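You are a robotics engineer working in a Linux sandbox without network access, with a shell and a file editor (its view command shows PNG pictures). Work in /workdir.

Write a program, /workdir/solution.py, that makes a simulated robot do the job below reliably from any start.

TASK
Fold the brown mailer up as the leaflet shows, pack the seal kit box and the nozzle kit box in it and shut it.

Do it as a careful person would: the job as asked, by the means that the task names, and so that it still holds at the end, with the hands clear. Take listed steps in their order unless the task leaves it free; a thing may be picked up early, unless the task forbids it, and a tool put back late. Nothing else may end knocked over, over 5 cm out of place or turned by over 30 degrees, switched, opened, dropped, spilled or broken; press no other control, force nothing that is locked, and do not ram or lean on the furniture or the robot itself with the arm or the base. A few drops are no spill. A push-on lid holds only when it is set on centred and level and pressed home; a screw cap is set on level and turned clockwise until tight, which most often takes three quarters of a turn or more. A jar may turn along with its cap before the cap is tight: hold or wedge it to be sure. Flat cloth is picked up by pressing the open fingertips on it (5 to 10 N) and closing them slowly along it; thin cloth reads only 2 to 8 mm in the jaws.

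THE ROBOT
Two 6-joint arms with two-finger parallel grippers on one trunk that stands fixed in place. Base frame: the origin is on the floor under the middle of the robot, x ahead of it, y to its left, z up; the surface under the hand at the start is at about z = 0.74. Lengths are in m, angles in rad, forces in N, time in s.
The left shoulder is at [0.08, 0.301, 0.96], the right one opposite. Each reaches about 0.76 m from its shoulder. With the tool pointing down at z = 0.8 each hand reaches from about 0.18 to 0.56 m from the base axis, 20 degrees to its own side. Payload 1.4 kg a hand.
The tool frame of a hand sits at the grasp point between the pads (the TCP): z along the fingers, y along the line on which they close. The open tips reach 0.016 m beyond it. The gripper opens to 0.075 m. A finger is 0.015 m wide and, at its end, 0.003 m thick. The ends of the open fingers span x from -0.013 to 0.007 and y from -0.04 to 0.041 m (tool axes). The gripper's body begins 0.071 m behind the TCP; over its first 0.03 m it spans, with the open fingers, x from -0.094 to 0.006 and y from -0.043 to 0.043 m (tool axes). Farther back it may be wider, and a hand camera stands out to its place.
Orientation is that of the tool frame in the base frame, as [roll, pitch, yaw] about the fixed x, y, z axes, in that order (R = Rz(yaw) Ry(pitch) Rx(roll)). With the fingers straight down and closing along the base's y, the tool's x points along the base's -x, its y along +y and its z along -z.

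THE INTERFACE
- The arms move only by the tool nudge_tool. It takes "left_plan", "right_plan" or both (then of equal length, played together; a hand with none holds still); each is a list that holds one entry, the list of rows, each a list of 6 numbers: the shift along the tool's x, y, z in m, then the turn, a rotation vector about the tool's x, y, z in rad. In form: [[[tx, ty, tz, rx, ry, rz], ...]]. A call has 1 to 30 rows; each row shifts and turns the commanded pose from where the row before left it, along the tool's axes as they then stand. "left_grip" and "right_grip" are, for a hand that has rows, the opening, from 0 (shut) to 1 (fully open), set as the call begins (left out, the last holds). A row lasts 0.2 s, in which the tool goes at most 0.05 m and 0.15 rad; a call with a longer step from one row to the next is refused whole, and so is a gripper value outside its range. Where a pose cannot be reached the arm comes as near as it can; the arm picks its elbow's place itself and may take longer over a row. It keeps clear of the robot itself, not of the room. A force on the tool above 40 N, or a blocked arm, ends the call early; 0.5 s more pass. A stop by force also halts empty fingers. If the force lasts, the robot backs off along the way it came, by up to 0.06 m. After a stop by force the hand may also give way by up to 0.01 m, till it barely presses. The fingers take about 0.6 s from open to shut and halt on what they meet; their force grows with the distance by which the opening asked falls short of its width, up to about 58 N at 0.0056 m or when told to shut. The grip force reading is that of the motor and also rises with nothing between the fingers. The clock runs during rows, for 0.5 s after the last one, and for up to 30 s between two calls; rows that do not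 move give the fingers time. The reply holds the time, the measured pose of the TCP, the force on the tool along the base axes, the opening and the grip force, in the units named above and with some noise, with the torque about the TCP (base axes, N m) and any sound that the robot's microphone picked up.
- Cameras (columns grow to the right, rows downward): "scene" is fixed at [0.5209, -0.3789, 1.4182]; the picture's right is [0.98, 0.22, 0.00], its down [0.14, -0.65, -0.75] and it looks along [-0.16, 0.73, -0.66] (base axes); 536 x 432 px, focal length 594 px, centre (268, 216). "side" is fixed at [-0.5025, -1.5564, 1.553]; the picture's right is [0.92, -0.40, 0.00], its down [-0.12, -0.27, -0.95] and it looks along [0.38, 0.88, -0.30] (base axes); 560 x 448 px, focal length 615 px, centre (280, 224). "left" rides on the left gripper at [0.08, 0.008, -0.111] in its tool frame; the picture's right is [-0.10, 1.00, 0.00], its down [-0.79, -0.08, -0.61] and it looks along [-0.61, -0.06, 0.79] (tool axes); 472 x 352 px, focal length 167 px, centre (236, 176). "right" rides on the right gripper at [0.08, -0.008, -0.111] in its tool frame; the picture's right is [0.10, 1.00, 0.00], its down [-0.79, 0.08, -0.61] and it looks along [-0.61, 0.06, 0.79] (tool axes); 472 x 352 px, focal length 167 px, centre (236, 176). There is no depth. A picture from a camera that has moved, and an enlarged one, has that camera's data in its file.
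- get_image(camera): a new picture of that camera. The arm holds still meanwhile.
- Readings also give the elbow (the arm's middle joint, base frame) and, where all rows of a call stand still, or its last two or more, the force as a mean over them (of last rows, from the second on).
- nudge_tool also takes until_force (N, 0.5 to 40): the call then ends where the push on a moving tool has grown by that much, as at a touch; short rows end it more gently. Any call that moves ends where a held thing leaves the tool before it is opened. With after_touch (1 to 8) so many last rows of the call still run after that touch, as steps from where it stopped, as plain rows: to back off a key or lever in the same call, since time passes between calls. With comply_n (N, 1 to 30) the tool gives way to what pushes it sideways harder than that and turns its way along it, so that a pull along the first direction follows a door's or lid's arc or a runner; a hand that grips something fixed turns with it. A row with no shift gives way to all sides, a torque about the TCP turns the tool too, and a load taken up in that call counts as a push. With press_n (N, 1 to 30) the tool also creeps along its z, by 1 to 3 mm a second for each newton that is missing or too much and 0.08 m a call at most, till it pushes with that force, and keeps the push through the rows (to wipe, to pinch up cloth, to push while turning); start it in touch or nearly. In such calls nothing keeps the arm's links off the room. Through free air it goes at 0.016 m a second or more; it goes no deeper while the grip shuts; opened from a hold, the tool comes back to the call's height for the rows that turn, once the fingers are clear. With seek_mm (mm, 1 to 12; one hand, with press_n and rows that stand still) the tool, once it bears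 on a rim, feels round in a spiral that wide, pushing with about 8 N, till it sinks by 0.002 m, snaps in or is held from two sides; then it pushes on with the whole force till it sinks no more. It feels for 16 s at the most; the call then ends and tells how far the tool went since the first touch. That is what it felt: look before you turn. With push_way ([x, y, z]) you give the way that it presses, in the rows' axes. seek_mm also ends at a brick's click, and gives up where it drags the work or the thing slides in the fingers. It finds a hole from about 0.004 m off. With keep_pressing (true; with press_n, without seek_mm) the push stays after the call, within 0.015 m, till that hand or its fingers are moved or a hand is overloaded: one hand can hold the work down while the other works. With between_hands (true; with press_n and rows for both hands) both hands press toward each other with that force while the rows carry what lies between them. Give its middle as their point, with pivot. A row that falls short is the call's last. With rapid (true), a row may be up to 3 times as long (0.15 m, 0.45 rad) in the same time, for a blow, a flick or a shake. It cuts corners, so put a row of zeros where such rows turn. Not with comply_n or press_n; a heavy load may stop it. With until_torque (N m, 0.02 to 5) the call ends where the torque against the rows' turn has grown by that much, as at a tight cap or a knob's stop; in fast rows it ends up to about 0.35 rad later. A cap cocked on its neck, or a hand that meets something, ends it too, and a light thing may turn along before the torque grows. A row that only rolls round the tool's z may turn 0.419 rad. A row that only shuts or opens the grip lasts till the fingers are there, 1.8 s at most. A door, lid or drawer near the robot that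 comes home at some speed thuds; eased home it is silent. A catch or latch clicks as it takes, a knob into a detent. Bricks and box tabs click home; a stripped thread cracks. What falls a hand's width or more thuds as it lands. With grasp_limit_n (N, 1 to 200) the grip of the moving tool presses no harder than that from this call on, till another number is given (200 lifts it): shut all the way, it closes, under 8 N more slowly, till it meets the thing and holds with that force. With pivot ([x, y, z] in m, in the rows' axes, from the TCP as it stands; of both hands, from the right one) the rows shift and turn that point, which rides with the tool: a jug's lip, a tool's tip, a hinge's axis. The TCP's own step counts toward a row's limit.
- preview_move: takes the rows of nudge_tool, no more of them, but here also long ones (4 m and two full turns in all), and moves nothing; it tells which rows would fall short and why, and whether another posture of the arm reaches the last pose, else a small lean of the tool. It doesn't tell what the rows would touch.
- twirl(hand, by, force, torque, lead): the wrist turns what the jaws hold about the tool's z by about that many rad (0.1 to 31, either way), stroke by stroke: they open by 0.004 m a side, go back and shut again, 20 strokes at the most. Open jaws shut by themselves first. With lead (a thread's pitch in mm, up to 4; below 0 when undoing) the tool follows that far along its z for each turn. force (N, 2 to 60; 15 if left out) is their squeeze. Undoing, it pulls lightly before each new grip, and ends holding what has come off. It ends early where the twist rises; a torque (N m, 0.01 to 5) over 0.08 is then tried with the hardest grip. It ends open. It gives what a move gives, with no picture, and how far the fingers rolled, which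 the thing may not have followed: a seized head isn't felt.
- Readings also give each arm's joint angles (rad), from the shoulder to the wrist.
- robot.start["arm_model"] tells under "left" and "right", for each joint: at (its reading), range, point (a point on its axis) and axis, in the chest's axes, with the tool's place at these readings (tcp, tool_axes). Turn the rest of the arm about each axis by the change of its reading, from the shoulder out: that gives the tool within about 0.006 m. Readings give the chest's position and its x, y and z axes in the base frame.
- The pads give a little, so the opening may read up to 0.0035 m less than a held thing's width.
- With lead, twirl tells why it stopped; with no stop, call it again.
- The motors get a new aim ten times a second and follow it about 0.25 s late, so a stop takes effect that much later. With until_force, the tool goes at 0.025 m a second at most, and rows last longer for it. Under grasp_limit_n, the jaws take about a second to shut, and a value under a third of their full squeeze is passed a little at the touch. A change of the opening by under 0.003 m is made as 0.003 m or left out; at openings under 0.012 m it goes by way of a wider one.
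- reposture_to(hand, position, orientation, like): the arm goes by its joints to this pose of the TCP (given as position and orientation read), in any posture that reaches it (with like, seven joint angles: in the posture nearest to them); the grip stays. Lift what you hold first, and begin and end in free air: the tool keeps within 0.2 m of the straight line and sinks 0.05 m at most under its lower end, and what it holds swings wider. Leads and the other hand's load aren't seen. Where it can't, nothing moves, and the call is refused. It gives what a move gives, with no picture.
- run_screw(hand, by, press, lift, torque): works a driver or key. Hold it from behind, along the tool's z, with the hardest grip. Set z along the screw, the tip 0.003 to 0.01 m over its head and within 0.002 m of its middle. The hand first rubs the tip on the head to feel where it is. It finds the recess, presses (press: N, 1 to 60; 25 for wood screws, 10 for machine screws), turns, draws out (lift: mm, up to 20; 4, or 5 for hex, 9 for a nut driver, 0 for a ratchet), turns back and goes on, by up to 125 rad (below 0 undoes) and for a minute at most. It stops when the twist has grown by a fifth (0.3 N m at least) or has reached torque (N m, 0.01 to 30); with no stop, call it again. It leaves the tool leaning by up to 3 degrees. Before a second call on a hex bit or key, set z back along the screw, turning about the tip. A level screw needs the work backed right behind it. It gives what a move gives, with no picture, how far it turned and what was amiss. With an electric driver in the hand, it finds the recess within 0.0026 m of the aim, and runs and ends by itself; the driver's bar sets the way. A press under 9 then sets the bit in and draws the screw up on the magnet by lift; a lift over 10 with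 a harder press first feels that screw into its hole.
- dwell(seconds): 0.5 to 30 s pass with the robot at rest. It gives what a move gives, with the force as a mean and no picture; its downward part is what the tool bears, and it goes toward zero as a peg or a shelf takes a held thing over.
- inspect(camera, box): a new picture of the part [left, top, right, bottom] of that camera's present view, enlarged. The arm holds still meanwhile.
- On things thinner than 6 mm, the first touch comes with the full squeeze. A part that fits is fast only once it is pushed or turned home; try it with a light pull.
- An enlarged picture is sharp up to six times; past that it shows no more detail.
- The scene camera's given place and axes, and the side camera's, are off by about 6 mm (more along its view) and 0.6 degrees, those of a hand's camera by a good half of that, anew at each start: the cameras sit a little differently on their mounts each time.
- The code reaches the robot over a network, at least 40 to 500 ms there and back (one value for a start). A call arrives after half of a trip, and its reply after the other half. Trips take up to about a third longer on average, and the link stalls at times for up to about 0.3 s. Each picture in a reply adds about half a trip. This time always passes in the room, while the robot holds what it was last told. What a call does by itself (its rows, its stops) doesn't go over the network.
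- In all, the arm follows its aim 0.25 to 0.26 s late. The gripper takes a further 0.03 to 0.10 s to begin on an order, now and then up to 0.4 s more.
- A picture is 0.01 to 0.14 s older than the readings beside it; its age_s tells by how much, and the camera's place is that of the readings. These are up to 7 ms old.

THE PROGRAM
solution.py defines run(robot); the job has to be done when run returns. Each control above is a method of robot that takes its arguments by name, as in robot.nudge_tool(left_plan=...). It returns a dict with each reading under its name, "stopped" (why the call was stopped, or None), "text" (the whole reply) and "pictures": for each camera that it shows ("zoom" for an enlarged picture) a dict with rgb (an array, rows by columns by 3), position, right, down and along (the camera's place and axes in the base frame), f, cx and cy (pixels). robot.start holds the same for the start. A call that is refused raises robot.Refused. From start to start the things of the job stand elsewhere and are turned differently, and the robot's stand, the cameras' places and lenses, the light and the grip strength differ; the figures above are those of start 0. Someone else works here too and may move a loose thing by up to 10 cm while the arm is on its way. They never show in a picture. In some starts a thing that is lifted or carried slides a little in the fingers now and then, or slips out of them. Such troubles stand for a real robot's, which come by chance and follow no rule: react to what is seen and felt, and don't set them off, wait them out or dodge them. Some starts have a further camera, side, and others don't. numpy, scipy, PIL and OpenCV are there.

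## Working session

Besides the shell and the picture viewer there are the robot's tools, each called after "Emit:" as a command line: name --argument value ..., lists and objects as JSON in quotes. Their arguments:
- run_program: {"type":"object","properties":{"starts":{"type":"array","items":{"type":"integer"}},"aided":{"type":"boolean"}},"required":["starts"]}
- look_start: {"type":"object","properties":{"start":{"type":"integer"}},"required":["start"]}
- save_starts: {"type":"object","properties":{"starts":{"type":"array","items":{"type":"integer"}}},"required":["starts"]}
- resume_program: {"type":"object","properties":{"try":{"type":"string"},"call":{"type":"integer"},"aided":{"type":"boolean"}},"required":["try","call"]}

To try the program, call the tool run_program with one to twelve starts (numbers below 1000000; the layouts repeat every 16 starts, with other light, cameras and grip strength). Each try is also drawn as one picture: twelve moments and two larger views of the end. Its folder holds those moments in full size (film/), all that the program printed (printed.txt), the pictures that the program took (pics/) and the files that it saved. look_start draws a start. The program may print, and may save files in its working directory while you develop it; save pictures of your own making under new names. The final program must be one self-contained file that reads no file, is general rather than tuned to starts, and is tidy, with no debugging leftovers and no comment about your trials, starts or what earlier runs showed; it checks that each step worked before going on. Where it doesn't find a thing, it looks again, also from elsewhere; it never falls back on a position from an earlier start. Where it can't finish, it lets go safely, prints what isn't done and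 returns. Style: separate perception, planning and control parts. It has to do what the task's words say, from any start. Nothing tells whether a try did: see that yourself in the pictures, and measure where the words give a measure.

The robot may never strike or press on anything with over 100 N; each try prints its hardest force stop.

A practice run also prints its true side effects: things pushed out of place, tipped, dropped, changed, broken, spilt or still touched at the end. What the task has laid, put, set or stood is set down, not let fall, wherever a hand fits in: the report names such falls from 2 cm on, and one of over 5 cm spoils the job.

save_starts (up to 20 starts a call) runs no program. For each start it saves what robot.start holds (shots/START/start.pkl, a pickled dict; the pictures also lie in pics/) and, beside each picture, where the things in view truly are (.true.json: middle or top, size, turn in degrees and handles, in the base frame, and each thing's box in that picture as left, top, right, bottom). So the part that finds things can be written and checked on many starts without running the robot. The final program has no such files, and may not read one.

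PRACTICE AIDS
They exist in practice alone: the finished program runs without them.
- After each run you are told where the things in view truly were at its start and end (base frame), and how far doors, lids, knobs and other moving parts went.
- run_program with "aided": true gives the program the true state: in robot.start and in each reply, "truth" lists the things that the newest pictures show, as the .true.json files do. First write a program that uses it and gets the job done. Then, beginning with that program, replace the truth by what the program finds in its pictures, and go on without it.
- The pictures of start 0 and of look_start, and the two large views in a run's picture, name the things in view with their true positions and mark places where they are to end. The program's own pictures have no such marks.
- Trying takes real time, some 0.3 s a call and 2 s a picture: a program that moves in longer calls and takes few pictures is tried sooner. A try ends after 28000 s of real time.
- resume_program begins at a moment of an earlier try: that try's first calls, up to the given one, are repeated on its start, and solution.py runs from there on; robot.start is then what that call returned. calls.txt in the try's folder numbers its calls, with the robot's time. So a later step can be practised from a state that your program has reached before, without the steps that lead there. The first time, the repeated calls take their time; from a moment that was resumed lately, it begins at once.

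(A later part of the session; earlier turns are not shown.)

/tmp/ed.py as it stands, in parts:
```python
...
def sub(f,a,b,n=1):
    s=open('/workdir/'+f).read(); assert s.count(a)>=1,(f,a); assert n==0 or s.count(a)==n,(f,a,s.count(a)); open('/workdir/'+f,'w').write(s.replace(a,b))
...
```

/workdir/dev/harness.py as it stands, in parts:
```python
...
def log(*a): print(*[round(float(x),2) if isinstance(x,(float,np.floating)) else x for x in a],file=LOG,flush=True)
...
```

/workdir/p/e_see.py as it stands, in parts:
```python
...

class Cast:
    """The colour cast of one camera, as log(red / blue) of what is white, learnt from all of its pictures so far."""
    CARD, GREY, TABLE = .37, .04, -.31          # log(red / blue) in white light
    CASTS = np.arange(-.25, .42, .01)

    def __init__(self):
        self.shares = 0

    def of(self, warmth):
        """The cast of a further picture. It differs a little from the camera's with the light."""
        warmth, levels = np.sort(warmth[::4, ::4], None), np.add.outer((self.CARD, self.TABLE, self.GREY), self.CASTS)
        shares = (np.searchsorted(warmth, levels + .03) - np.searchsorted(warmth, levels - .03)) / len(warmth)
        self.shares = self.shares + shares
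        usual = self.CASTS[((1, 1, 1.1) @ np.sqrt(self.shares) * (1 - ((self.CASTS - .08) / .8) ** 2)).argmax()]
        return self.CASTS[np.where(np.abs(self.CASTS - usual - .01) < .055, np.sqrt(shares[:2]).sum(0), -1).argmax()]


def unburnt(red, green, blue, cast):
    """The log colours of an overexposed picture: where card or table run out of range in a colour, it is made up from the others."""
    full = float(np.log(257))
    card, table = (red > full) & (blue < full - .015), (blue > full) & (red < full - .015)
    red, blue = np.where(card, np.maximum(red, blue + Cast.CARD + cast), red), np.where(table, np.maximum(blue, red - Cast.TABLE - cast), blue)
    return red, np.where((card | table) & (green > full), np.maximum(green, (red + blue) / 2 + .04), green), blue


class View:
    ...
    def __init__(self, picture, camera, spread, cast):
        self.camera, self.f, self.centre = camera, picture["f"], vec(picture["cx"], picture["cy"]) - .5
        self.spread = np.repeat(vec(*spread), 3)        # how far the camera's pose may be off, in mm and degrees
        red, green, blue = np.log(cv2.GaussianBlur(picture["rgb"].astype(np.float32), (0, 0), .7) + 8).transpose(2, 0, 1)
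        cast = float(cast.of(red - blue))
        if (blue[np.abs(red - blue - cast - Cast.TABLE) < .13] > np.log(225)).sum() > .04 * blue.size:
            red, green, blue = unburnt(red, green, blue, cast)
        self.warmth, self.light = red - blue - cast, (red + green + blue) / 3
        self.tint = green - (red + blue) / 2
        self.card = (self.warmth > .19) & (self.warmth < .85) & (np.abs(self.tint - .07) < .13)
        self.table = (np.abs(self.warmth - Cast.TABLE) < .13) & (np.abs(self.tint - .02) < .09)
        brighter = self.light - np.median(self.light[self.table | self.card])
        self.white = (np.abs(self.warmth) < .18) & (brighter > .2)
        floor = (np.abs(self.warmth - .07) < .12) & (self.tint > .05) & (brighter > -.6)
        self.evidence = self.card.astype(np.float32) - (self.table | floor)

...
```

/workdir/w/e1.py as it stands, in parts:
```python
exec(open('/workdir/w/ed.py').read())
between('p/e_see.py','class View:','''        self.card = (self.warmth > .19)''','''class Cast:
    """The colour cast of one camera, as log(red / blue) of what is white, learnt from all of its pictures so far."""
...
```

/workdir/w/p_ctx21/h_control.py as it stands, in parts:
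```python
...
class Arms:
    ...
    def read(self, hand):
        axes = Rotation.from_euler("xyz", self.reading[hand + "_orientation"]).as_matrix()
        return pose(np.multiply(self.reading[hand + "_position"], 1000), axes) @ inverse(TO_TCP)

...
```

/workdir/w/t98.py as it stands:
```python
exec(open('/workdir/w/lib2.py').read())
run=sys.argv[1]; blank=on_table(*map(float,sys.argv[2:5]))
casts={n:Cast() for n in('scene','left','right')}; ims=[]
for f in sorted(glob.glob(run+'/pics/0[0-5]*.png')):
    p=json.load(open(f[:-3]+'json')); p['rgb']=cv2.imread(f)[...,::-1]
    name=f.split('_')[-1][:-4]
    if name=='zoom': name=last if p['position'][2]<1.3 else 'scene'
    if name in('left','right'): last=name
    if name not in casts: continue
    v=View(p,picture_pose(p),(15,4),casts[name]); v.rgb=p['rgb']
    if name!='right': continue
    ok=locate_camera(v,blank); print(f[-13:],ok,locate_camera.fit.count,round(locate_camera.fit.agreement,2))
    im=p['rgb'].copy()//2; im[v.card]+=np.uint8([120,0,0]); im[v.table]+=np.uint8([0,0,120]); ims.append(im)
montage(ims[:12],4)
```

View /workdir/w/a.png

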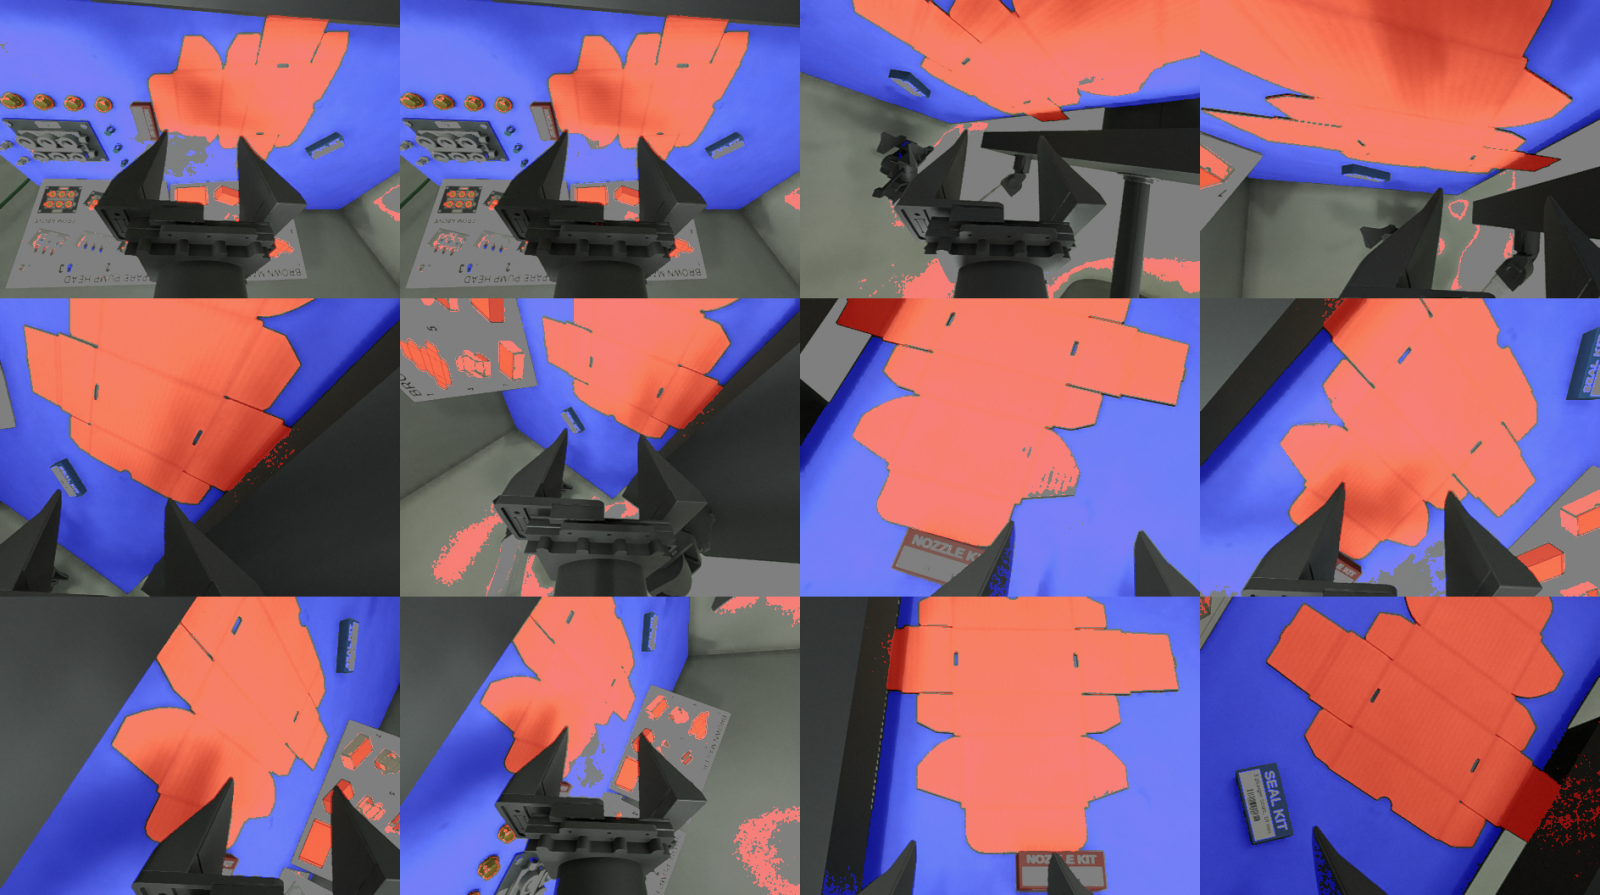

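```bash
cd /workdir; python3 - <<'E'
exec(open('/workdir/w/ed.py').read())
sub('p/e_see.py','''        if (blue[np.abs(red - blue - cast - Cast.TABLE) < .13] > np.log(225)).sum() > .04 * blue.size:''','''        if ((np.abs(red - blue - cast - Cast.TABLE) < .13) & (blue > FULL - .13) & (red < FULL)).mean() > .04:''')
sub('p/e_see.py','''    full = float(np.log(257))
    card, table = (red > full) & (blue < full - .015), (blue > full) & (red < full - .015)''','''    card, table = (red > FULL) & (blue < FULL - .015), (blue > FULL) & (red < FULL - .015)''')
sub('p/e_see.py','(green > full)','(green > FULL)')
sub('p/e_see.py','''class Cast:
''','''FULL = float(np.log(257))       # a log colour above this has run out of range


class Cast:
''')
sub('p/e_see.py','''(np.abs(self.tint - .02) < .09)
''','''(np.abs(self.tint - .02) < .09) & (red < FULL)
''')
E
grep -n "\bFULL\b" p/*.py | grep -v e_see; python3 w/t98.py runs/104_start98 292.5 222.5 -174 | tr '\n' ' '; ./lg.sh runs/104_start100 330 | head -60
```

```text
000_right.png True 198 0.96 003_right.png True 205 0.95 028_right.png True 192 0.95 /032_zoom.png True 229 0.9 /034_zoom.png True 158 0.99 035_right.png True 157 0.99 /041_zoom.png True 184 0.89 /044_zoom.png True 213 0.99 /046_zoom.png True 201 0.99 047_right.png True 175 0.97 /050_zoom.png True 203 0.86 /054_zoom.png True 226 0.97 /055_zoom.png True 236 0.94 058_right.png True 230 0.91 
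blank [347.5 322.5 -126] 0.9 [scene, left, right]
survey took 194.77 sim 162.4
moved [0.4 0.3 -0.2]
frame [-5.1 5.3 1.1]
seal kit box error [-0.9 1.8] -0.56
nozzle kit box error [1.5 -1.1] 0.94 | places 31 31 tried 1 rough 0.33 best 0.8 raising the front flap
MOVE [346.9 320.3 -123.9] [346.9 320.3 -123.9]
STEP raising the front flap left 0.5 spot=-40.0 flip=-1.0 pitch=15.0 lean=51.0 | [77] rest 0 w0 66.9 w 58.8 L err[2.5 -5.2 -4.8] w58.8 | [82] rest 14 w0 68.6 w 57.1 L err[2.3 -4.7 -3.3] w57.1 | [87] rest 32 w0 52.4 w 2.2 L err[1.6 10.9 -19.3] w2.2 | @96 ag=0.98/807 dM=[1.1 0.5 0.2] front=84 | places 391 256 tried 9 rough 7.9 bes
MOVE [346.7 319.1 -123.8] [400 360 -140]
STEP moving the mailer left 0.1 x=-28.0 flip=1.0 pitch=0.0 | [106] part L err[1.1 0.1 2] w2.5 | [107] part L err[0.1 -0.3 1.9] w2.5 | [108] eased L err[-0.4 -0.5 1.6] w2.8 | @117 ag=0.98/872 dM=[0.8 0.8 -0.4] front=72 
STEP raising the tuck flap left 0.3 spot=35.0 flip=1.0 pitch=10.0 lean=51.0 | [130] rest 0 w0 68.6 w 40.9 L err[-1.2 -7.7 -10] w40.9 
TROUBLE the tuck flap did not come up | [133] trouble L err[-1.6 -0.6 2.6] w74.8 dM=[0.3 -2.1 -0.2] tuck=4 | @141 ag=0.98/874 dM=[0.5 -2.2 -0.3] tuck=5 
STEP raising the tuck flap left 0.8 spot=-35.0 flip=1.0 pitch=20.0 lean=51.0 | [153] rest 5 w0 68.3 w 42.6 L err[0.6 -2.2 -8.8] w42.6 
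TROUBLE the tuck flap did not come up | [156] trouble L err[-0 -0.6 1.1] w74.5 dM=[2 -7.1 0.2] tuck=8 | @163 ag=0.98/870 dM=[1.7 -7 0] tuck=8 | places 580 284 tried 9 rough 7.85 best 9.37 raising the back wall
MOVE [392.3 364.6 -140.7] [380 340 -130]
STEP moving the mailer left 0.1 x=-28.0 flip=1.0 pitch=0.0 | [175] part L err[-3.6 0.2 2.3] w2.5 | [176] part L err[-4.9 0.8 2.3] w2.5 | [177] eased L err[-4.9 -0.4 1.9] w2.8 | @185 ag=0.98/849 dM=[-3 2.2 -0.7] 
STEP raising the tuck flap left 0.5 spot=35.0 flip=-1.0 pitch=-10.0 lean=51.0 | [199] rest 9 w0 70.3 w 33.9 L err[3.8 -7.5 -11.8] w33.9 | [204] rest 32 w0 60.5 w 50.1 L err[0.6 0.8 1.5] w50.1 | [210] rest 49 w0 42.8 w 3.4 L err[-0.4 -5.9 -5.6] w3.4 | @221 ag=0.98/905 dM=[-3.5 -15.1 -2.2] tuck=82 | places 772 376 tried 2 rough 7.
MOVE [374.5 353.5 -132.9] [400 340 -130]
STEP moving the mailer left 0.1 x=-28.0 flip=1.0 pitch=0.0 | [232] part L err[1.2 -1 1.9] w2.5 | [233] part L err[1.2 -1.2 2.1] w2.5 | [234] eased L err[0.5 -1.9 1.6] w2.8 | @242 ag=0.99/895 dM=[2.1 -0.7 -0.6] 
STEP raising the back wall left 2.5 x=0.0 flip=1.0 pitch=-15.0 lean=0.0 | [258] farthest L err[1.9 -6.3 0.6] w2.2 R err[4.1 0.9 -3.2] w0.0 | @271 ag=0.95/887 dM=[-2.1 -0.5 0.3] back=79 lid=12 tuck=1 
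STEP creasing the front wall left 0.7 spot=[60 -104] follow=0.0 | [286] held L err[-4.2 1.1 -1.5] w0.0 R err[5 1.9 -4.4] w0.0 | @296 ag=0.96/906 dM=[-0.1 0.2 -0.1] front=88 lfe=-11 rfe=-11 lid+4
STEP creasing the back wall right 1.6 spot=[60 104] follow=0.2 | [309] held L err[-3.8 -4.2 -5.1] w0.0 R err[5.8 1.5 -3.7] w0.0 | @319 ag=0.97/824 dM=[0.8 -3.5 -1.1] back=86 lid=9 tuck=-2 lbe=-3 lw=-0 rbe=-5 rw=-1 | places 1755 40 tried 20 rough 21.6 best 48.03 rolling in the right side wall
MOVE [396.1 342.2 -131.4] [360 180 -100]
STEP moving the mailer left 0.1 x=-28.0 flip=1.0 pitch=0.0 | [331] part L err[-4.6 0.8 2.9] w2.5 | [332] part L err[-4.3 2.6 2.8] w2.5 | [333] eased L err[-3.6 0.9 2] w2.8 | @342 ag=0.97/859 dM=[1 5.6 -0.2] front=71 back=82 lo=3 rw=1 ro=2 ri=1 
STEP folding the left back ear left 1.4 spot=[-122 70] follow=0.2 | [356] held L err[0.3 4.1 3.1] w0.0 R err[7.4 -1.3 -4] w0.0 | @366 ag=0.97/861 dM=[-0.3 -0.4 0.3] back=72 lbe=89 
STEP folding the right back ear right 1.6 spot=[122 70] follow=0.4 | [379] held L err[-3.8 -3.7 -3] w0.0 R err[-3.9 5.2 8.7] w0.0 | @389 ag=0.98/895 dM=[0 -0.4 -0.1] back=65 rbe=91 lt-4
STEP folding the right front ear right 0.8 spot=[122 -70] follow=0.0 | [403] held L err[-2.4 -1.1 -2.6] w0.0 R err[-3 -14.7 0.6] w0.0 | @413 ag=0.86/740 dM=[13.4 15.5 17.5] front=77 back=68 lid=7 lfe=-7 lo=1 li=-0 rfe=161 ro=1 | @418 ag=0.94/854 dM=[0.5 0.2 0.1] front=87 lfe=-11 rfe=85 | places 1456 36 tried 10 rough 16.24 best 
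MOVE [377.8 162.1 -82.4] [360 220 -90]
STEP moving the mailer left 0.1 x=-28.0 flip=-1.0 pitch=0.0 | [428] part L err[3.8 3.5 2.2] w2.5 | [429] part L err[3.1 3.1 2.4] w2.5 | [430] eased L err[3.1 2 1.6] w2.8 | @440 ag=0.91/829 dM=[0.5 4.8 -0.4] front=71 back=71 lo=2 
STEP folding the left front ear left 0.9 spot=[-122 -63] follow=0.2 | [453] held L err[2.6 -7.2 -1.2] w0.0 R err[4.8 -1 -3.6] w0.0 | @463 ag=0.92/785 dM=[0.2 0.3 -0.1] front=75 lfe=95 
STEP raising the left side wall left 0.1 x=-28.0 flip=1.0 pitch=0.0 | [475] part L err[-0.1 0.5 0.8] w2.5 | [476] part L err[-0.5 1 2.4] w2.5 | [477] eased L err[-1.5 0.1 1.9] w3.1 | @484 ag=0.98/811 dM=[-2.1 2.7 -0.3] front=89 lo=26 
STEP raising the right side wall left 0.4 x=28.0 flip=-1.0 pitch=-15.0 | [497] part L err[-12.4 1.9 30] w2.5 | [498] part L err[1 6.2 7.4] w2.5 | [499] eased L err[-1.1 2.7 2.6] w3.1 | @508 ag=0.94/773 dM=[-0.4 5.4 -0.6] ro=5 
STEP raising the right side wall left 0.4 x=28.0 flip=-1.0 pitch=-15.0 | [520] part L err[-11.4 1.6 30.4] w2.5 | [521] part L err[0.5 6 7.3] w2.5 | [522] eased L err[-0.6 2.2 2.5] w3.1 | @531 ag=0.94/772 dM=[-0.2 5.2 -0.6] | places 2287 36 tried 8 rough 14.5 best 22.59 standing the back wall upright
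MOVE [378.4 221.7 -91.9] [378.4 221.7 -91.9]
STEP raising the right side wall left 0.3 x=28.0 flip=-1.0 pitch=-15.0 | [543] part L err[-12.2 2.2 29.7] w2.5 | [544] part L err[1 6.6 7.3] w2.5 | [545] eased L err[0.5 4.3 4.1] w2.8 | @554 ag=0.94/781 dM=[0.6 6.9 -0.8] 
STEP raising the right side wall left 0.3 x=28.0 flip=-1.0 pitch=-15.0 | [566] part L err[-11.7 1.3 29.3] w2.5 | [567] part L err[-0.7 6.3 7.1] w2.5 | [568] eased L err[-1.1 2.4 2.7] w3.1 | @577 ag=0.94/782 dM=[-1.4 5 -0.7] 
STEP raising the right side wall left 0.3 x=28.0 flip=-1.0 pitch=-15.0 | [589] part L err[-10.7 1.7 30.4] w2.5 | [590] part L err[1.4 5.9 7.5] w2.5 | [591] eased L err[-0.3 2.9 2.2] w2.8 | @600 ag=0.94/781 dM=[0.1 5.4 -0.6] | places 2285 40 tried 10 rough 14.59 best 24.87 raising the right side wall
MOVE [395.7 221.6 -94.1] [360 220 -90]
STEP moving the mailer left 0.1 x=-28.0 flip=-1.0 pitch=0.0 | [612] part L err[0.7 6.5 2.1] w2.5 | [613] part L err[0.4 7.1 2.1] w2.5 | [614] eased L err[0.1 5.2 2] w2.8 | @622 ag=0.93/764 dM=[-0.8 7.9 -0.3] 
STEP raising the right side wall left 0.4 x=28.0 flip=-1.0 pitch=-15.0 | [634] part L err[-11.1 1.5 29.7] w2.5 | [635] part L err[0.6 6.2 6.9] w2.5 | [636] eased L err[-0.2 3.2 2.5] w2.8 | @645 ag=0.93/770 dM=[-0.8 5.6 -0.5] 
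STEP raising the right side wall left 0.4 x=28.0 flip=-1.0 pitch=-15.0 | [657] part L err[-12.1 2 28.9] w2.5 | [658] part L err[0.9 6.7 6.4] w2.5 | [659] eased L err[-0.5 2.7 2] w3.1 | @668 ag=0.94/776 dM=[0.4 5.4 -0.4] 
STEP raising the right side wall left 0.4 x=28.0 flip=-1.0 pitch=-15.0 | [680] part L err[-13.1 2.5 28.9] w2.5 | [681] part L err[-0.3 7.4 6.3] w2.5 | [682] eased L err[-0.8 4.3 0.9] w2.8 | @691 ag=0.94/780 dM=[0.7 7.6 -0.6] | places 2139 41 tried 11 rough 14.55 best 24.12 standing the back wall upright
MOVE [386.4 220.2 -91.8] [386.4 220.2 -91.8]
STEP raising the right side wall left 0.4 x=28.0 flip=-1.0 pitch=-15.0 | [703] part L err[-12.4 3.4 29.4] w2.5 | [704] part L err[0.5 7.4 6.8] w2.5 | [705] eased L err[-0.8 4.5 2.4] w2.8 | @714 ag=0.94/786 dM=[-0.3 7 -0.6] 
STEP raising the right side wall left 0.4 x=28.0 flip=-1.0 pitch=-15.0 | [726] part L err[-11.7 2.2 29] w2.5 | [727] part L err[4.4 6.2 7.7] w2.5 | [728] eased L err[4.1 2.3 6.4] w4.2 | @737 ag=0.71/561 dM=[3.5 8.5 -0.1] lo=20 rw=-2 ro=15 li-4 | @740 ag=0.72/565 dM=[0.2 -0 -0] | @746 ag=0.69/579 dM=[-0.7 1.3 0.6] back=78 lid=4 l
MOVE [401.8 216.3 -92.5] [380 200 -100]
STEP moving the mailer left 0.1 x=-28.0 flip=-1.0 pitch=0.0 | check 0.64 307 [0.3 0.2 -0.1] | [767] part L err[-2.7 2.1 -1.2] w2.2 | [768] part L err[-3.9 1.5 -1.2] w2.2 | [769] eased L err[-1.6 -0.4 -1.4] w2.8 | @777 ag=0.91/786 dM=[0.8 2.6 0.2] back=75 lid=7 lo=23 li=-2 rfe=77 rbe=90 rw=-0 ri=1 
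STEP standing the back wall upright left 0.6 x=-112.0 flip=-1.0 pitch=-50.0 | [788] upright L err[-1.2 1.7 2.1] w2.2 | @796 ag=0.92/801 dM=[-2.3 3.1 -0.6] back=86 
STEP rolling in the left side wall left 4.8 y=-12.0 flip=-1.0 pitch=-25.0 steep=0.0 | [820] 55 lead [1 -4.8] L err[1.8 -1.5 5.3] w75.0 R err[1.1 0.7 0.1] w2.8 | [824] 120 lead [-3.7 -6.4] L err[-0.6 5.8 6.8] w50.7 R err[1.2 0.8 0.1] w2.8 | [827] 160 lead [-6.9 -5.8] L err[-0.4 8.1 5.7] w29.7 R err[1.2 0.8 0.1] w2.8 | ! 829 stopp
STEP locking the left side wall left 0.2 at=[-5.1 2.3 0] | [874] pressed L err[-2.2 -6.8 -5] w0.0 | @881 ag=0.92/758 dM=[-0.1 0.6 -0.1] ro=1 rt=7 ri=5 lt+5 | places 3894 366 tried 21 rough 6.21 best 19.25 rolling in the right side wall
MOVE [386.4 200.9 -100.7] [380 180 -110]
STEP moving the mailer left 0.3 x=50.0 flip=-1.0 pitch=0.0 | [892] part L err[-1.5 6.8 3.4] w2.5 | [893] part L err[-0.5 7.7 3.6] w2.5 | [894] eased L err[-0.7 3.4 3.1] w3.1 | @902 ag=0.93/863 dM=[-1.1 8.2 -0.3] lt+5 ri+4 | places 3863 356 tried 31 rough 7.56 best 12.84 rolling in the right side wall
MOVE [388.1 178.3 -110.3] [340 240 -80]
STEP moving the mailer left 0.2 x=50.0 flip=-1.0 pitch=0.0 | [912] part L err[1.8 6.5 3] w2.5 | [913] part L err[1.1 5.5 2.9] w2.5 | [914] eased L err[1.7 3.6 2.7] w3.1 | @923 ag=0.98/793 dM=[5.2 7.5 -1.1] lt+5
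STEP rolling in the right side wall right 8.7 y=9.0 flip=1.0 pitch=-40.0 steep=1.0 | [947] 55 lead [4.5 3.6] L err[-1 0 -0] w2.5 R err[2.8 -7 -7.2] w75.0 | [951] 120 lead [-0.4 -4.2] L err[-1 0 -0] w2.5 R err[-0.2 1.6 4.1] w51.0 | [954] 160 lead [-1 -4.1] L err[-0.9 0 0.1] w2.5 R err[-0.8 1.1 3.9] w30.2 | [958] pinched L err[-0.
MOVE [348.5 238 -81.7] [348.5 238 -81.7]
STEP rolling in the right side wall right 8.2 y=-9.0 flip=1.0 pitch=-30.0 steep=1.0 | [1068] 55 lead [5.3 2.3] L err[-1.4 -0.4 -1] w2.5 R err[1.3 -9.8 -4.9] w75.0 | [1072] 120 lead [0.9 -5.6] L err[-1.4 -0.3 -1] w2.5 R err[-2.3 -0.9 4.8] w51.0 | [1075] 160 lead [0.6 -5.1] L err[-1.4 -0.3 -1] w2.5 R err[-3.7 -0.3 4.9] w30.0 | [10
TROUBLE the wall is not in the left hand | [1103] trouble L err[-3.7 46.6 25.1] w0.0 R err[2.8 -3.8 -4] w0.0 dM=[34.1 -19.5 3.4] tilt=8 back=86 lid=18 lw=5 lt=84 li=95 rt=90 ri=90 | @1113 ag=0.97/709 dM=[34.8 -17.9 5.3] lid=6 tuck=2 ri=11 rt-12 ri+11 | places 3870 361 tried 12 rough 6.31 best 12.92 rolling in the right side wall
MOVE [335.8 201 -76.4] [340 220 -90]
```

```bash
cd /workdir; cat dev/harness.py | head -120; ls runs/104_start100 | head -40 | tr '\n' ' '; cat w/lk.py; grep -n "look.* \[41[38]\]\|look.* \[508\]\|look.* \[389\]" runs/104_start100/log.txt | cut -c1-200
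```

```text
# ---------------- development harness ----------------
import pickle,base64,zlib,time,traceback
np.set_printoptions(precision=1,suppress=True,linewidth=200,legacy='1.25')
LOG=open('log.txt','w')
def log(*a): print(*[round(float(x),2) if isinstance(x,(float,np.floating)) else x for x in a],file=LOG,flush=True)
TNAME={'front wall':'front','back wall':'back','lid':'lid','tuck flap':'tuck'}
for _s in SIDES: TNAME.update({f'{_s} front ear':f'{_s} front ear',f'{_s} back ear':f'{_s} back ear',f'{_s} outer wall':f'{_s} outer',f'{_s} wall top':f'{_s} top',f'{_s} inner wall':f'{_s} inner',f'{_s} lid wing':f'{_s} wing'})
def short(n): return ''.join(w[0] for w in n.split()) if ' ' in n else n
def xyw(M): return np.r_[place_of(M)[:2],yaw_of(M)]
class Dev:
    T=np.eye(4); n=0; k=0; things={}; tilt=0; cams={}; truth=[]; aided=False; watch=(); step=None; passed=0; looks=0; angles={}; dry=False; t0=time.time(); use_truth=True; stop=99
_call=Arms.call
def call(self,name,**kw):
    r=_call(self,name,**kw); Dev.n+=1
    if r['pictures'] if 'pictures' in r else False: Dev.truth=Dev.truth+r.get('truth',[])
    extra=[l for l in r['text'].split('\n') if not l.startswith(('time','left_','right_','chest','stops so','head pan')) and 'joints allow' not in l]
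    if extra and name in('nudge_tool','dwell'): log('   !',Dev.n,' | '.join(extra)[:200])
    return r
Arms.call=call
def absorb(truth,scene):
    pts={};M=None
    for t in truth:
        n=t['name']
        if n=='brown mailer': M=t
        elif n[13:] in TNAME: p=TNAME[n[13:]]; scene.angles[p]=t['now']; pts[p]=np.array(t['pivot'])*1000
        elif 'mailer' not in n and 'centre' in t: Dev.things[n if 'kit' in n else n+str(np.round(t['centre'][:2],2))]=t
    Dev.seen=set(pts)
    if M is None: return
    def known(p): return p=='floor' or p in pts and known(PANELS[p].parent)
    pts=[(p,v) for p,v in pts.items() if known(p) and 'ear' not in p and 'wing' not in p]
    P=panel_poses(scene.angles); Dev.tilt=M['tilt']
    A=np.array([[0,0,0]]+[apply(P[p],PANELS[p].pivot) for p,_ in pts]); B=np.array([np.array(M['centre'])*1000]+[b for _,b in pts])
    x=least_squares(lambda x:np.r_[(apply(on_table(*x),A)-B)[:,:2].ravel(),wrap(x[2]-M['yaw'])],[*B[0,:2],M['yaw']],loss='soft_l1').x
    scene.mailer=Dev.T@on_table(*x)
def true_kit(n):
    t=Dev.things[n]; return Dev.T@on_table(*np.array(t['centre'][:2])*1000,t['yaw'])
def true_scene(scene):
    s=Scene(scene.mailer,dict(scene.angles),None); absorb(Dev.truth,s); return s
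def changes(s,since):
    D=inverse(since.mailer)@s.mailer
    return f'dM={xyw(D)} '+(f'tilt={Dev.tilt} ' if Dev.tilt>1 else '')+' '.join(f'{short(k)}={v:.0f}' for k,v in s.angles.items() if abs(v-Dev.angles.get(k,0))>1.9)
_view=Eyes.view
def view(self,name,points=None,spread=None):
    v=_view(self,name,points,spread); v.name=name; return v
Eyes.view=view
_init=View.__init__
def vinit(self,picture,*a): _init(self,picture,*a); self.picture={k:picture[k] for k in('rgb','f','cx','cy')}
View.__init__=vinit
def dump(views,**kw):
    pickle.dump(dict(views=[({**v.picture,'rgb':cv2.imencode('.png',v.picture['rgb'])[1]},v.camera,v.spread,v.name) for v in views],**kw),open(f'look{Dev.looks:02d}.pkl','wb')); Dev.looks+=1
def report(self,views,guesses,loose,fit):
    sc=self.scene; s=Scene(fit.mailer,fit.angles,None); out=''
    if Dev.aided:
        t=true_scene(s); e=xyw(inverse(t.mailer)@s.mailer); out=f'ERR {e} '+' '.join(f'{short(k)}{v-t.angles[k]:+.0f}' for k,v in s.angles.items() if abs(v-t.angles[k])>3.5); Dev.truth=[]
    dump(views,guesses=guesses,loose=loose,step=Dev.step); Dev.tilt=0
    log(f'   look{Dev.looks-1} [{Dev.n}] t={time.time()-Dev.t0:.0f} ag={fit.agreement:.2f}/{fit.count}',changes(s,sc),out); Dev.angles=dict(s.angles)
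_views=Job.views
def views(self,points=None): Dev.truth=[]; return _views(self,points)
Job.views=views
def snap(self,lab,cams=('scene',),c=None,half=None):
    Dev.truth=[]; P=card_points(self.scene.angles); c=(P.min(0)+P.max(0))/2 if c is None else c; half=half or np.ptp(P,axis=0).max()*.6
    for cam in cams:
        if cam in HANDS: r=self.arms.call('get_image',camera=cam); im=r['pictures'][cam]['rgb']
        else:
            T,f,W,H=Dev.cams[cam]; d=apply(inverse(T)@self.scene.mailer,vec(*c)); u=vec(W,H)/2+f*d[:2]/d[2]; hw=f*half/d[2]
            r=self.arms.call('inspect',camera=cam,box=[int(max(0,u[0]-hw)),int(max(0,u[1]-hw*.8)),int(min(W,u[0]+hw)),int(min(H,u[1]+hw*.8))]); im=r['pictures']['zoom']['rgb']
        im=cv2.resize(im,(480,384),interpolation=cv2.INTER_AREA); cv2.putText(im,f'{Dev.n} {lab}',(4,18),0,.6,(255,255,0),2)
        cv2.imwrite(f's{Dev.k:03d}.png',im[...,::-1]); Dev.k+=1
def note(self,lab):
    if Dev.dry: return
    a=self.arms; Mi=inverse(self.scene.mailer); out=''
    if lab=='trouble' or any(w in Dev.step for w in Dev.watch):
        snap(self,lab,('side',) if 'side' in Dev.cams and Dev.side else ('scene',)); out=changes(true_scene(self.scene),self.scene) if Dev.aided else ''
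    log(f'   [{Dev.n}]',lab,*[f"{h[0].upper()} err{Mi[:3,:3]@place_of(a.tool(h)-a.last[h].tool)} w{a.opening(h):.1f}" for h in HANDS if all(max(apart(a.last[h].tool,v[1]))>3 for v in self.lookouts.values())],out)
Dev.side=True
Hands.note=note
_attempt=Job.attempt
def attempt(self,step,choice): Dev.step=step.name; return _attempt(self,step,choice)
Job.attempt=attempt
class Stop(Exception): pass
def passed(self,step):
    Dev.passed+=1; save(self,f'{Dev.passed:02d}')
    if Dev.passed>=Dev.stop: raise Stop()
Job.passed=passed
def save(self,name):
    a=self.arms; sc=self.scene
    pickle.dump(dict(dev={k:getattr(Dev,k) for k in('n','things','cams','T','passed','angles','aided','looks')},aim=a.aim,last={h:w.__dict__ for h,w in a.last.items()},models={h:m.__dict__ for h,m in a.models.items()},grips=a.grips,
        mailer=sc.mailer,angles=sc.angles,w={h:a.opening(h) for h in HANDS},ground=(sc.bare.heights.astype('f4'),sc.bare.table),
        kits=[(k.place,k in sc.kits) for k in self.kits],cam=self.eyes.scene_camera,casts={n:c.shares for n,c in self.eyes.casts.items()},lookouts=self.hands.lookouts,
        lenses={n:{**{k:p[k] for k in('f','cx','cy')},'rgb':p['rgb'].shape[:2]} for n,p in self.eyes.lenses.items()}),open(name+'.st','wb'))
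    log('   saved',name,'call',Dev.n)
def restore(robot,d):
    a=Arms.__new__(Arms); a.robot,a.reading,a.clicks,a.grips,a.effort=robot,robot.start,0,d['grips'],1.
    for k,v in d['dev'].items(): setattr(Dev,k,v)
    a.aim=d['aim']; a.rests=dict.fromkeys(HANDS,0); a.last={h:Way(**w) for h,w in d['last'].items()}; a.models={}
    for h,m in d['models'].items(): a.models[h]=ArmModel(h,None); a.models[h].__dict__.update(m)
    j=Job.__new__(Job); j.arms=a; j.eyes=Eyes.__new__(Eyes); j.eyes.arms,j.eyes.scene_camera=a,d['cam']; j.eyes.casts={n:Cast() for n in d['lenses']}
    for n,s in d.get('casts',{}).items(): j.eyes.casts[n].shares=s
    j.eyes.lenses={n:{**p,'rgb':np.zeros(p['rgb'],bool)} for n,p in d['lenses'].items()}
    j.kits=kit_boxes(); j.to_do=[0]*40; j.placed,j.lies_flat=None,True
    for k,(p,_) in zip(j.kits,d['kits']): k.place=p
    j.scene=Scene(d['mailer'],d['angles'],Ground(*d['ground']),[k for k,(_,out) in zip(j.kits,d['kits']) if out])
    j.hands=Hands(a,j.eyes,j.scene); j.hands.lookouts=d['lookouts']
    if 'left_position' not in a.reading: a.wait(.5)
    return j
def setup(robot):
    if STATE: return restore(robot,pickle.loads(zlib.decompress(base64.b64decode(STATE))))
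    j=Job(robot); t=time.time(); Dev.aided='truth' in robot.start
    Dev.cams={k:(picture_pose(p),p['f'],p['rgb'].shape[1],p['rgb'].shape[0]) for k,p in robot.start['pictures'].items() if k not in HANDS}
    j.survey(); log('survey took',time.time()-t,'sim',j.arms.reading['time'])
    if Dev.aided:
        s=Scene(None,{},None); absorb(robot.start['truth'],s); first=s.mailer; absorb(Dev.truth[-60:],s); log('moved',xyw(s.mailer)-xyw(first))
        Dev.T=j.scene.mailer@inverse(s.mailer); log('frame',xyw(j.scene.mailer)-xyw(s.mailer))
        for k in j.kits:
            if k.name in Dev.things: e=xyw(inverse(true_kit(k.name))@k.place); log(k.name,'error',e[:2],wrap(e[2],180))
    save(j,'00')
    return j
def whole(j):
    skip=Dev.passed
    for stage in stages(j.kits):
00.st 01.st 02.st 03.st 04.st 05.st 06.st 07.st 08.st 09.st 10.st 11.st 12.st 13.st 14.st calls.txt film film.png log.txt look00.pkl look01.pkl look02.pkl look03.pkl look04.pkl look05.pkl look06.pkl look07.pkl look08.pkl look09.pkl look10.pkl look100.pkl look101.pkl look102.pkl look103.pkl look104.pkl look105.pkl look106.pkl look107.pkl look108.pkl look109.pkl exec(open('/workdir/w/lib2.py').read())
ims=[]
for f in sys.argv[1:]:
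    V,d=load_look(f); fit=fit_mailer(V,d['guesses'],d['loose']); print(f,d.get('step'),d['loose'],xyw(fit.mailer),round(fit.agreement,2),fit.count,ang(fit.angles),'| first guess',ang(d['guesses'][0][1])); ims+=overlay(fit)
montage(ims,3,size=1500)
107:   look27 [389] t=1188 ag=0.98/895 dM=[ 0.  -0.4 -0.1] back=65 rbe=91 ERR [ 0.3 -0.9 -0.1] lt-4
113:   look29 [413] t=1270 ag=0.86/740 dM=[13.4 15.5 17.5] front=77 back=68 lid=7 lfe=-7 lo=1 li=-0 rfe=161 ro=1 ERR [-0.8 -0.2 -0.6] 
114:   look30 [418] t=1279 ag=0.94/854 dM=[0.5 0.2 0.1] front=87 lfe=-11 rfe=85 ERR [-0.3 -0.1 -0.5] 
145:   look38 [508] t=1493 ag=0.94/773 dM=[-0.4  5.4 -0.6] ro=5 ERR [-0.8 -0.6 -0.4] 
```

```bash
cd /workdir; python3 w/lk.py runs/104_start100/look{27,29,30,38}.pkl; sed -n 105,116p runs/104_start100/log.txt | cut -c1-200
```

```text
runs/104_start100/look27.pkl folding the right back ear ['right back ear'] [364.67 178.44 -99.99] 0.98 895 front=71 back=65 lid=10 lfe=-12 lbe=89 lo=4 lt=-3 rfe=-12 rbe=91 ro=3 rt=-3 | first guess front=71 back=72 lid=9 lfe=-12 lbe=89 lo=3 rfe=-12 rbe=88
runs/104_start100/look29.pkl folding the right front ear ['right front ear'] [377.57 162.56 -82.53] 0.86 740 front=77 back=68 lid=7 lfe=-7 lbe=89 rfe=161 rbe=91 | first guess front=71 back=65 lid=10 lfe=-12 lbe=89 lo=4 lt=-3 rfe=88 rbe=91 ro=3 rt=-3
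runs/104_start100/look30.pkl folding the right front ear ['right front ear'] [377.79 162.1  -82.41] 0.94 854 front=87 back=68 lid=8 lfe=-11 lbe=89 rfe=85 rbe=90 | first guess front=71 back=65 lid=10 lfe=-12 lbe=89 lo=4 lt=-3 rfe=88 rbe=91 ro=3 rt=-3
runs/104_start100/look38.pkl raising the right side wall ['right outer'] [373.23 221.56 -91.38] 0.94 773 front=89 back=72 lid=7 lfe=95 lbe=89 lo=26 rfe=82 rbe=90 ro=5 | first guess front=87 back=72 lid=7 lfe=95 lbe=89 lo=26 rfe=83 rbe=91 ro=15
STEP folding the right back ear right 1.6 spot=[122.  70.] follow=0.4
   [379] held L err[-3.8 -3.7 -3. ] w0.0 R err[-3.9  5.2  8.7] w0.0 
   look27 [389] t=1188 ag=0.98/895 dM=[ 0.  -0.4 -0.1] back=65 rbe=91 ERR [ 0.3 -0.9 -0.1] lt-4
    fit_kit seal kit box [575.7 569.7  -1.5] [96.2 91.2 86.5]
    fit_kit seal kit box [575.2 569.7  -1. ] [96.7 92.5 86.2]
   saved 07 call 393
STEP folding the right front ear right 0.8 spot=[122. -70.] follow=0.0
   [403] held L err[-2.4 -1.1 -2.6] w0.0 R err[ -3.  -14.7   0.6] w0.0 
   look29 [413] t=1270 ag=0.86/740 dM=[13.4 15.5 17.5] front=77 back=68 lid=7 lfe=-7 lo=1 li=-0 rfe=161 ro=1 ERR [-0.8 -0.2 -0.6] 
   look30 [418] t=1279 ag=0.94/854 dM=[0.5 0.2 0.1] front=87 lfe=-11 rfe=85 ERR [-0.3 -0.1 -0.5] 
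    fit_kit seal kit box [575.2 569.7  -1. ] [96.7]
    fit_kit seal kit box [575.2 568.7  -1.5] [97.5]
```

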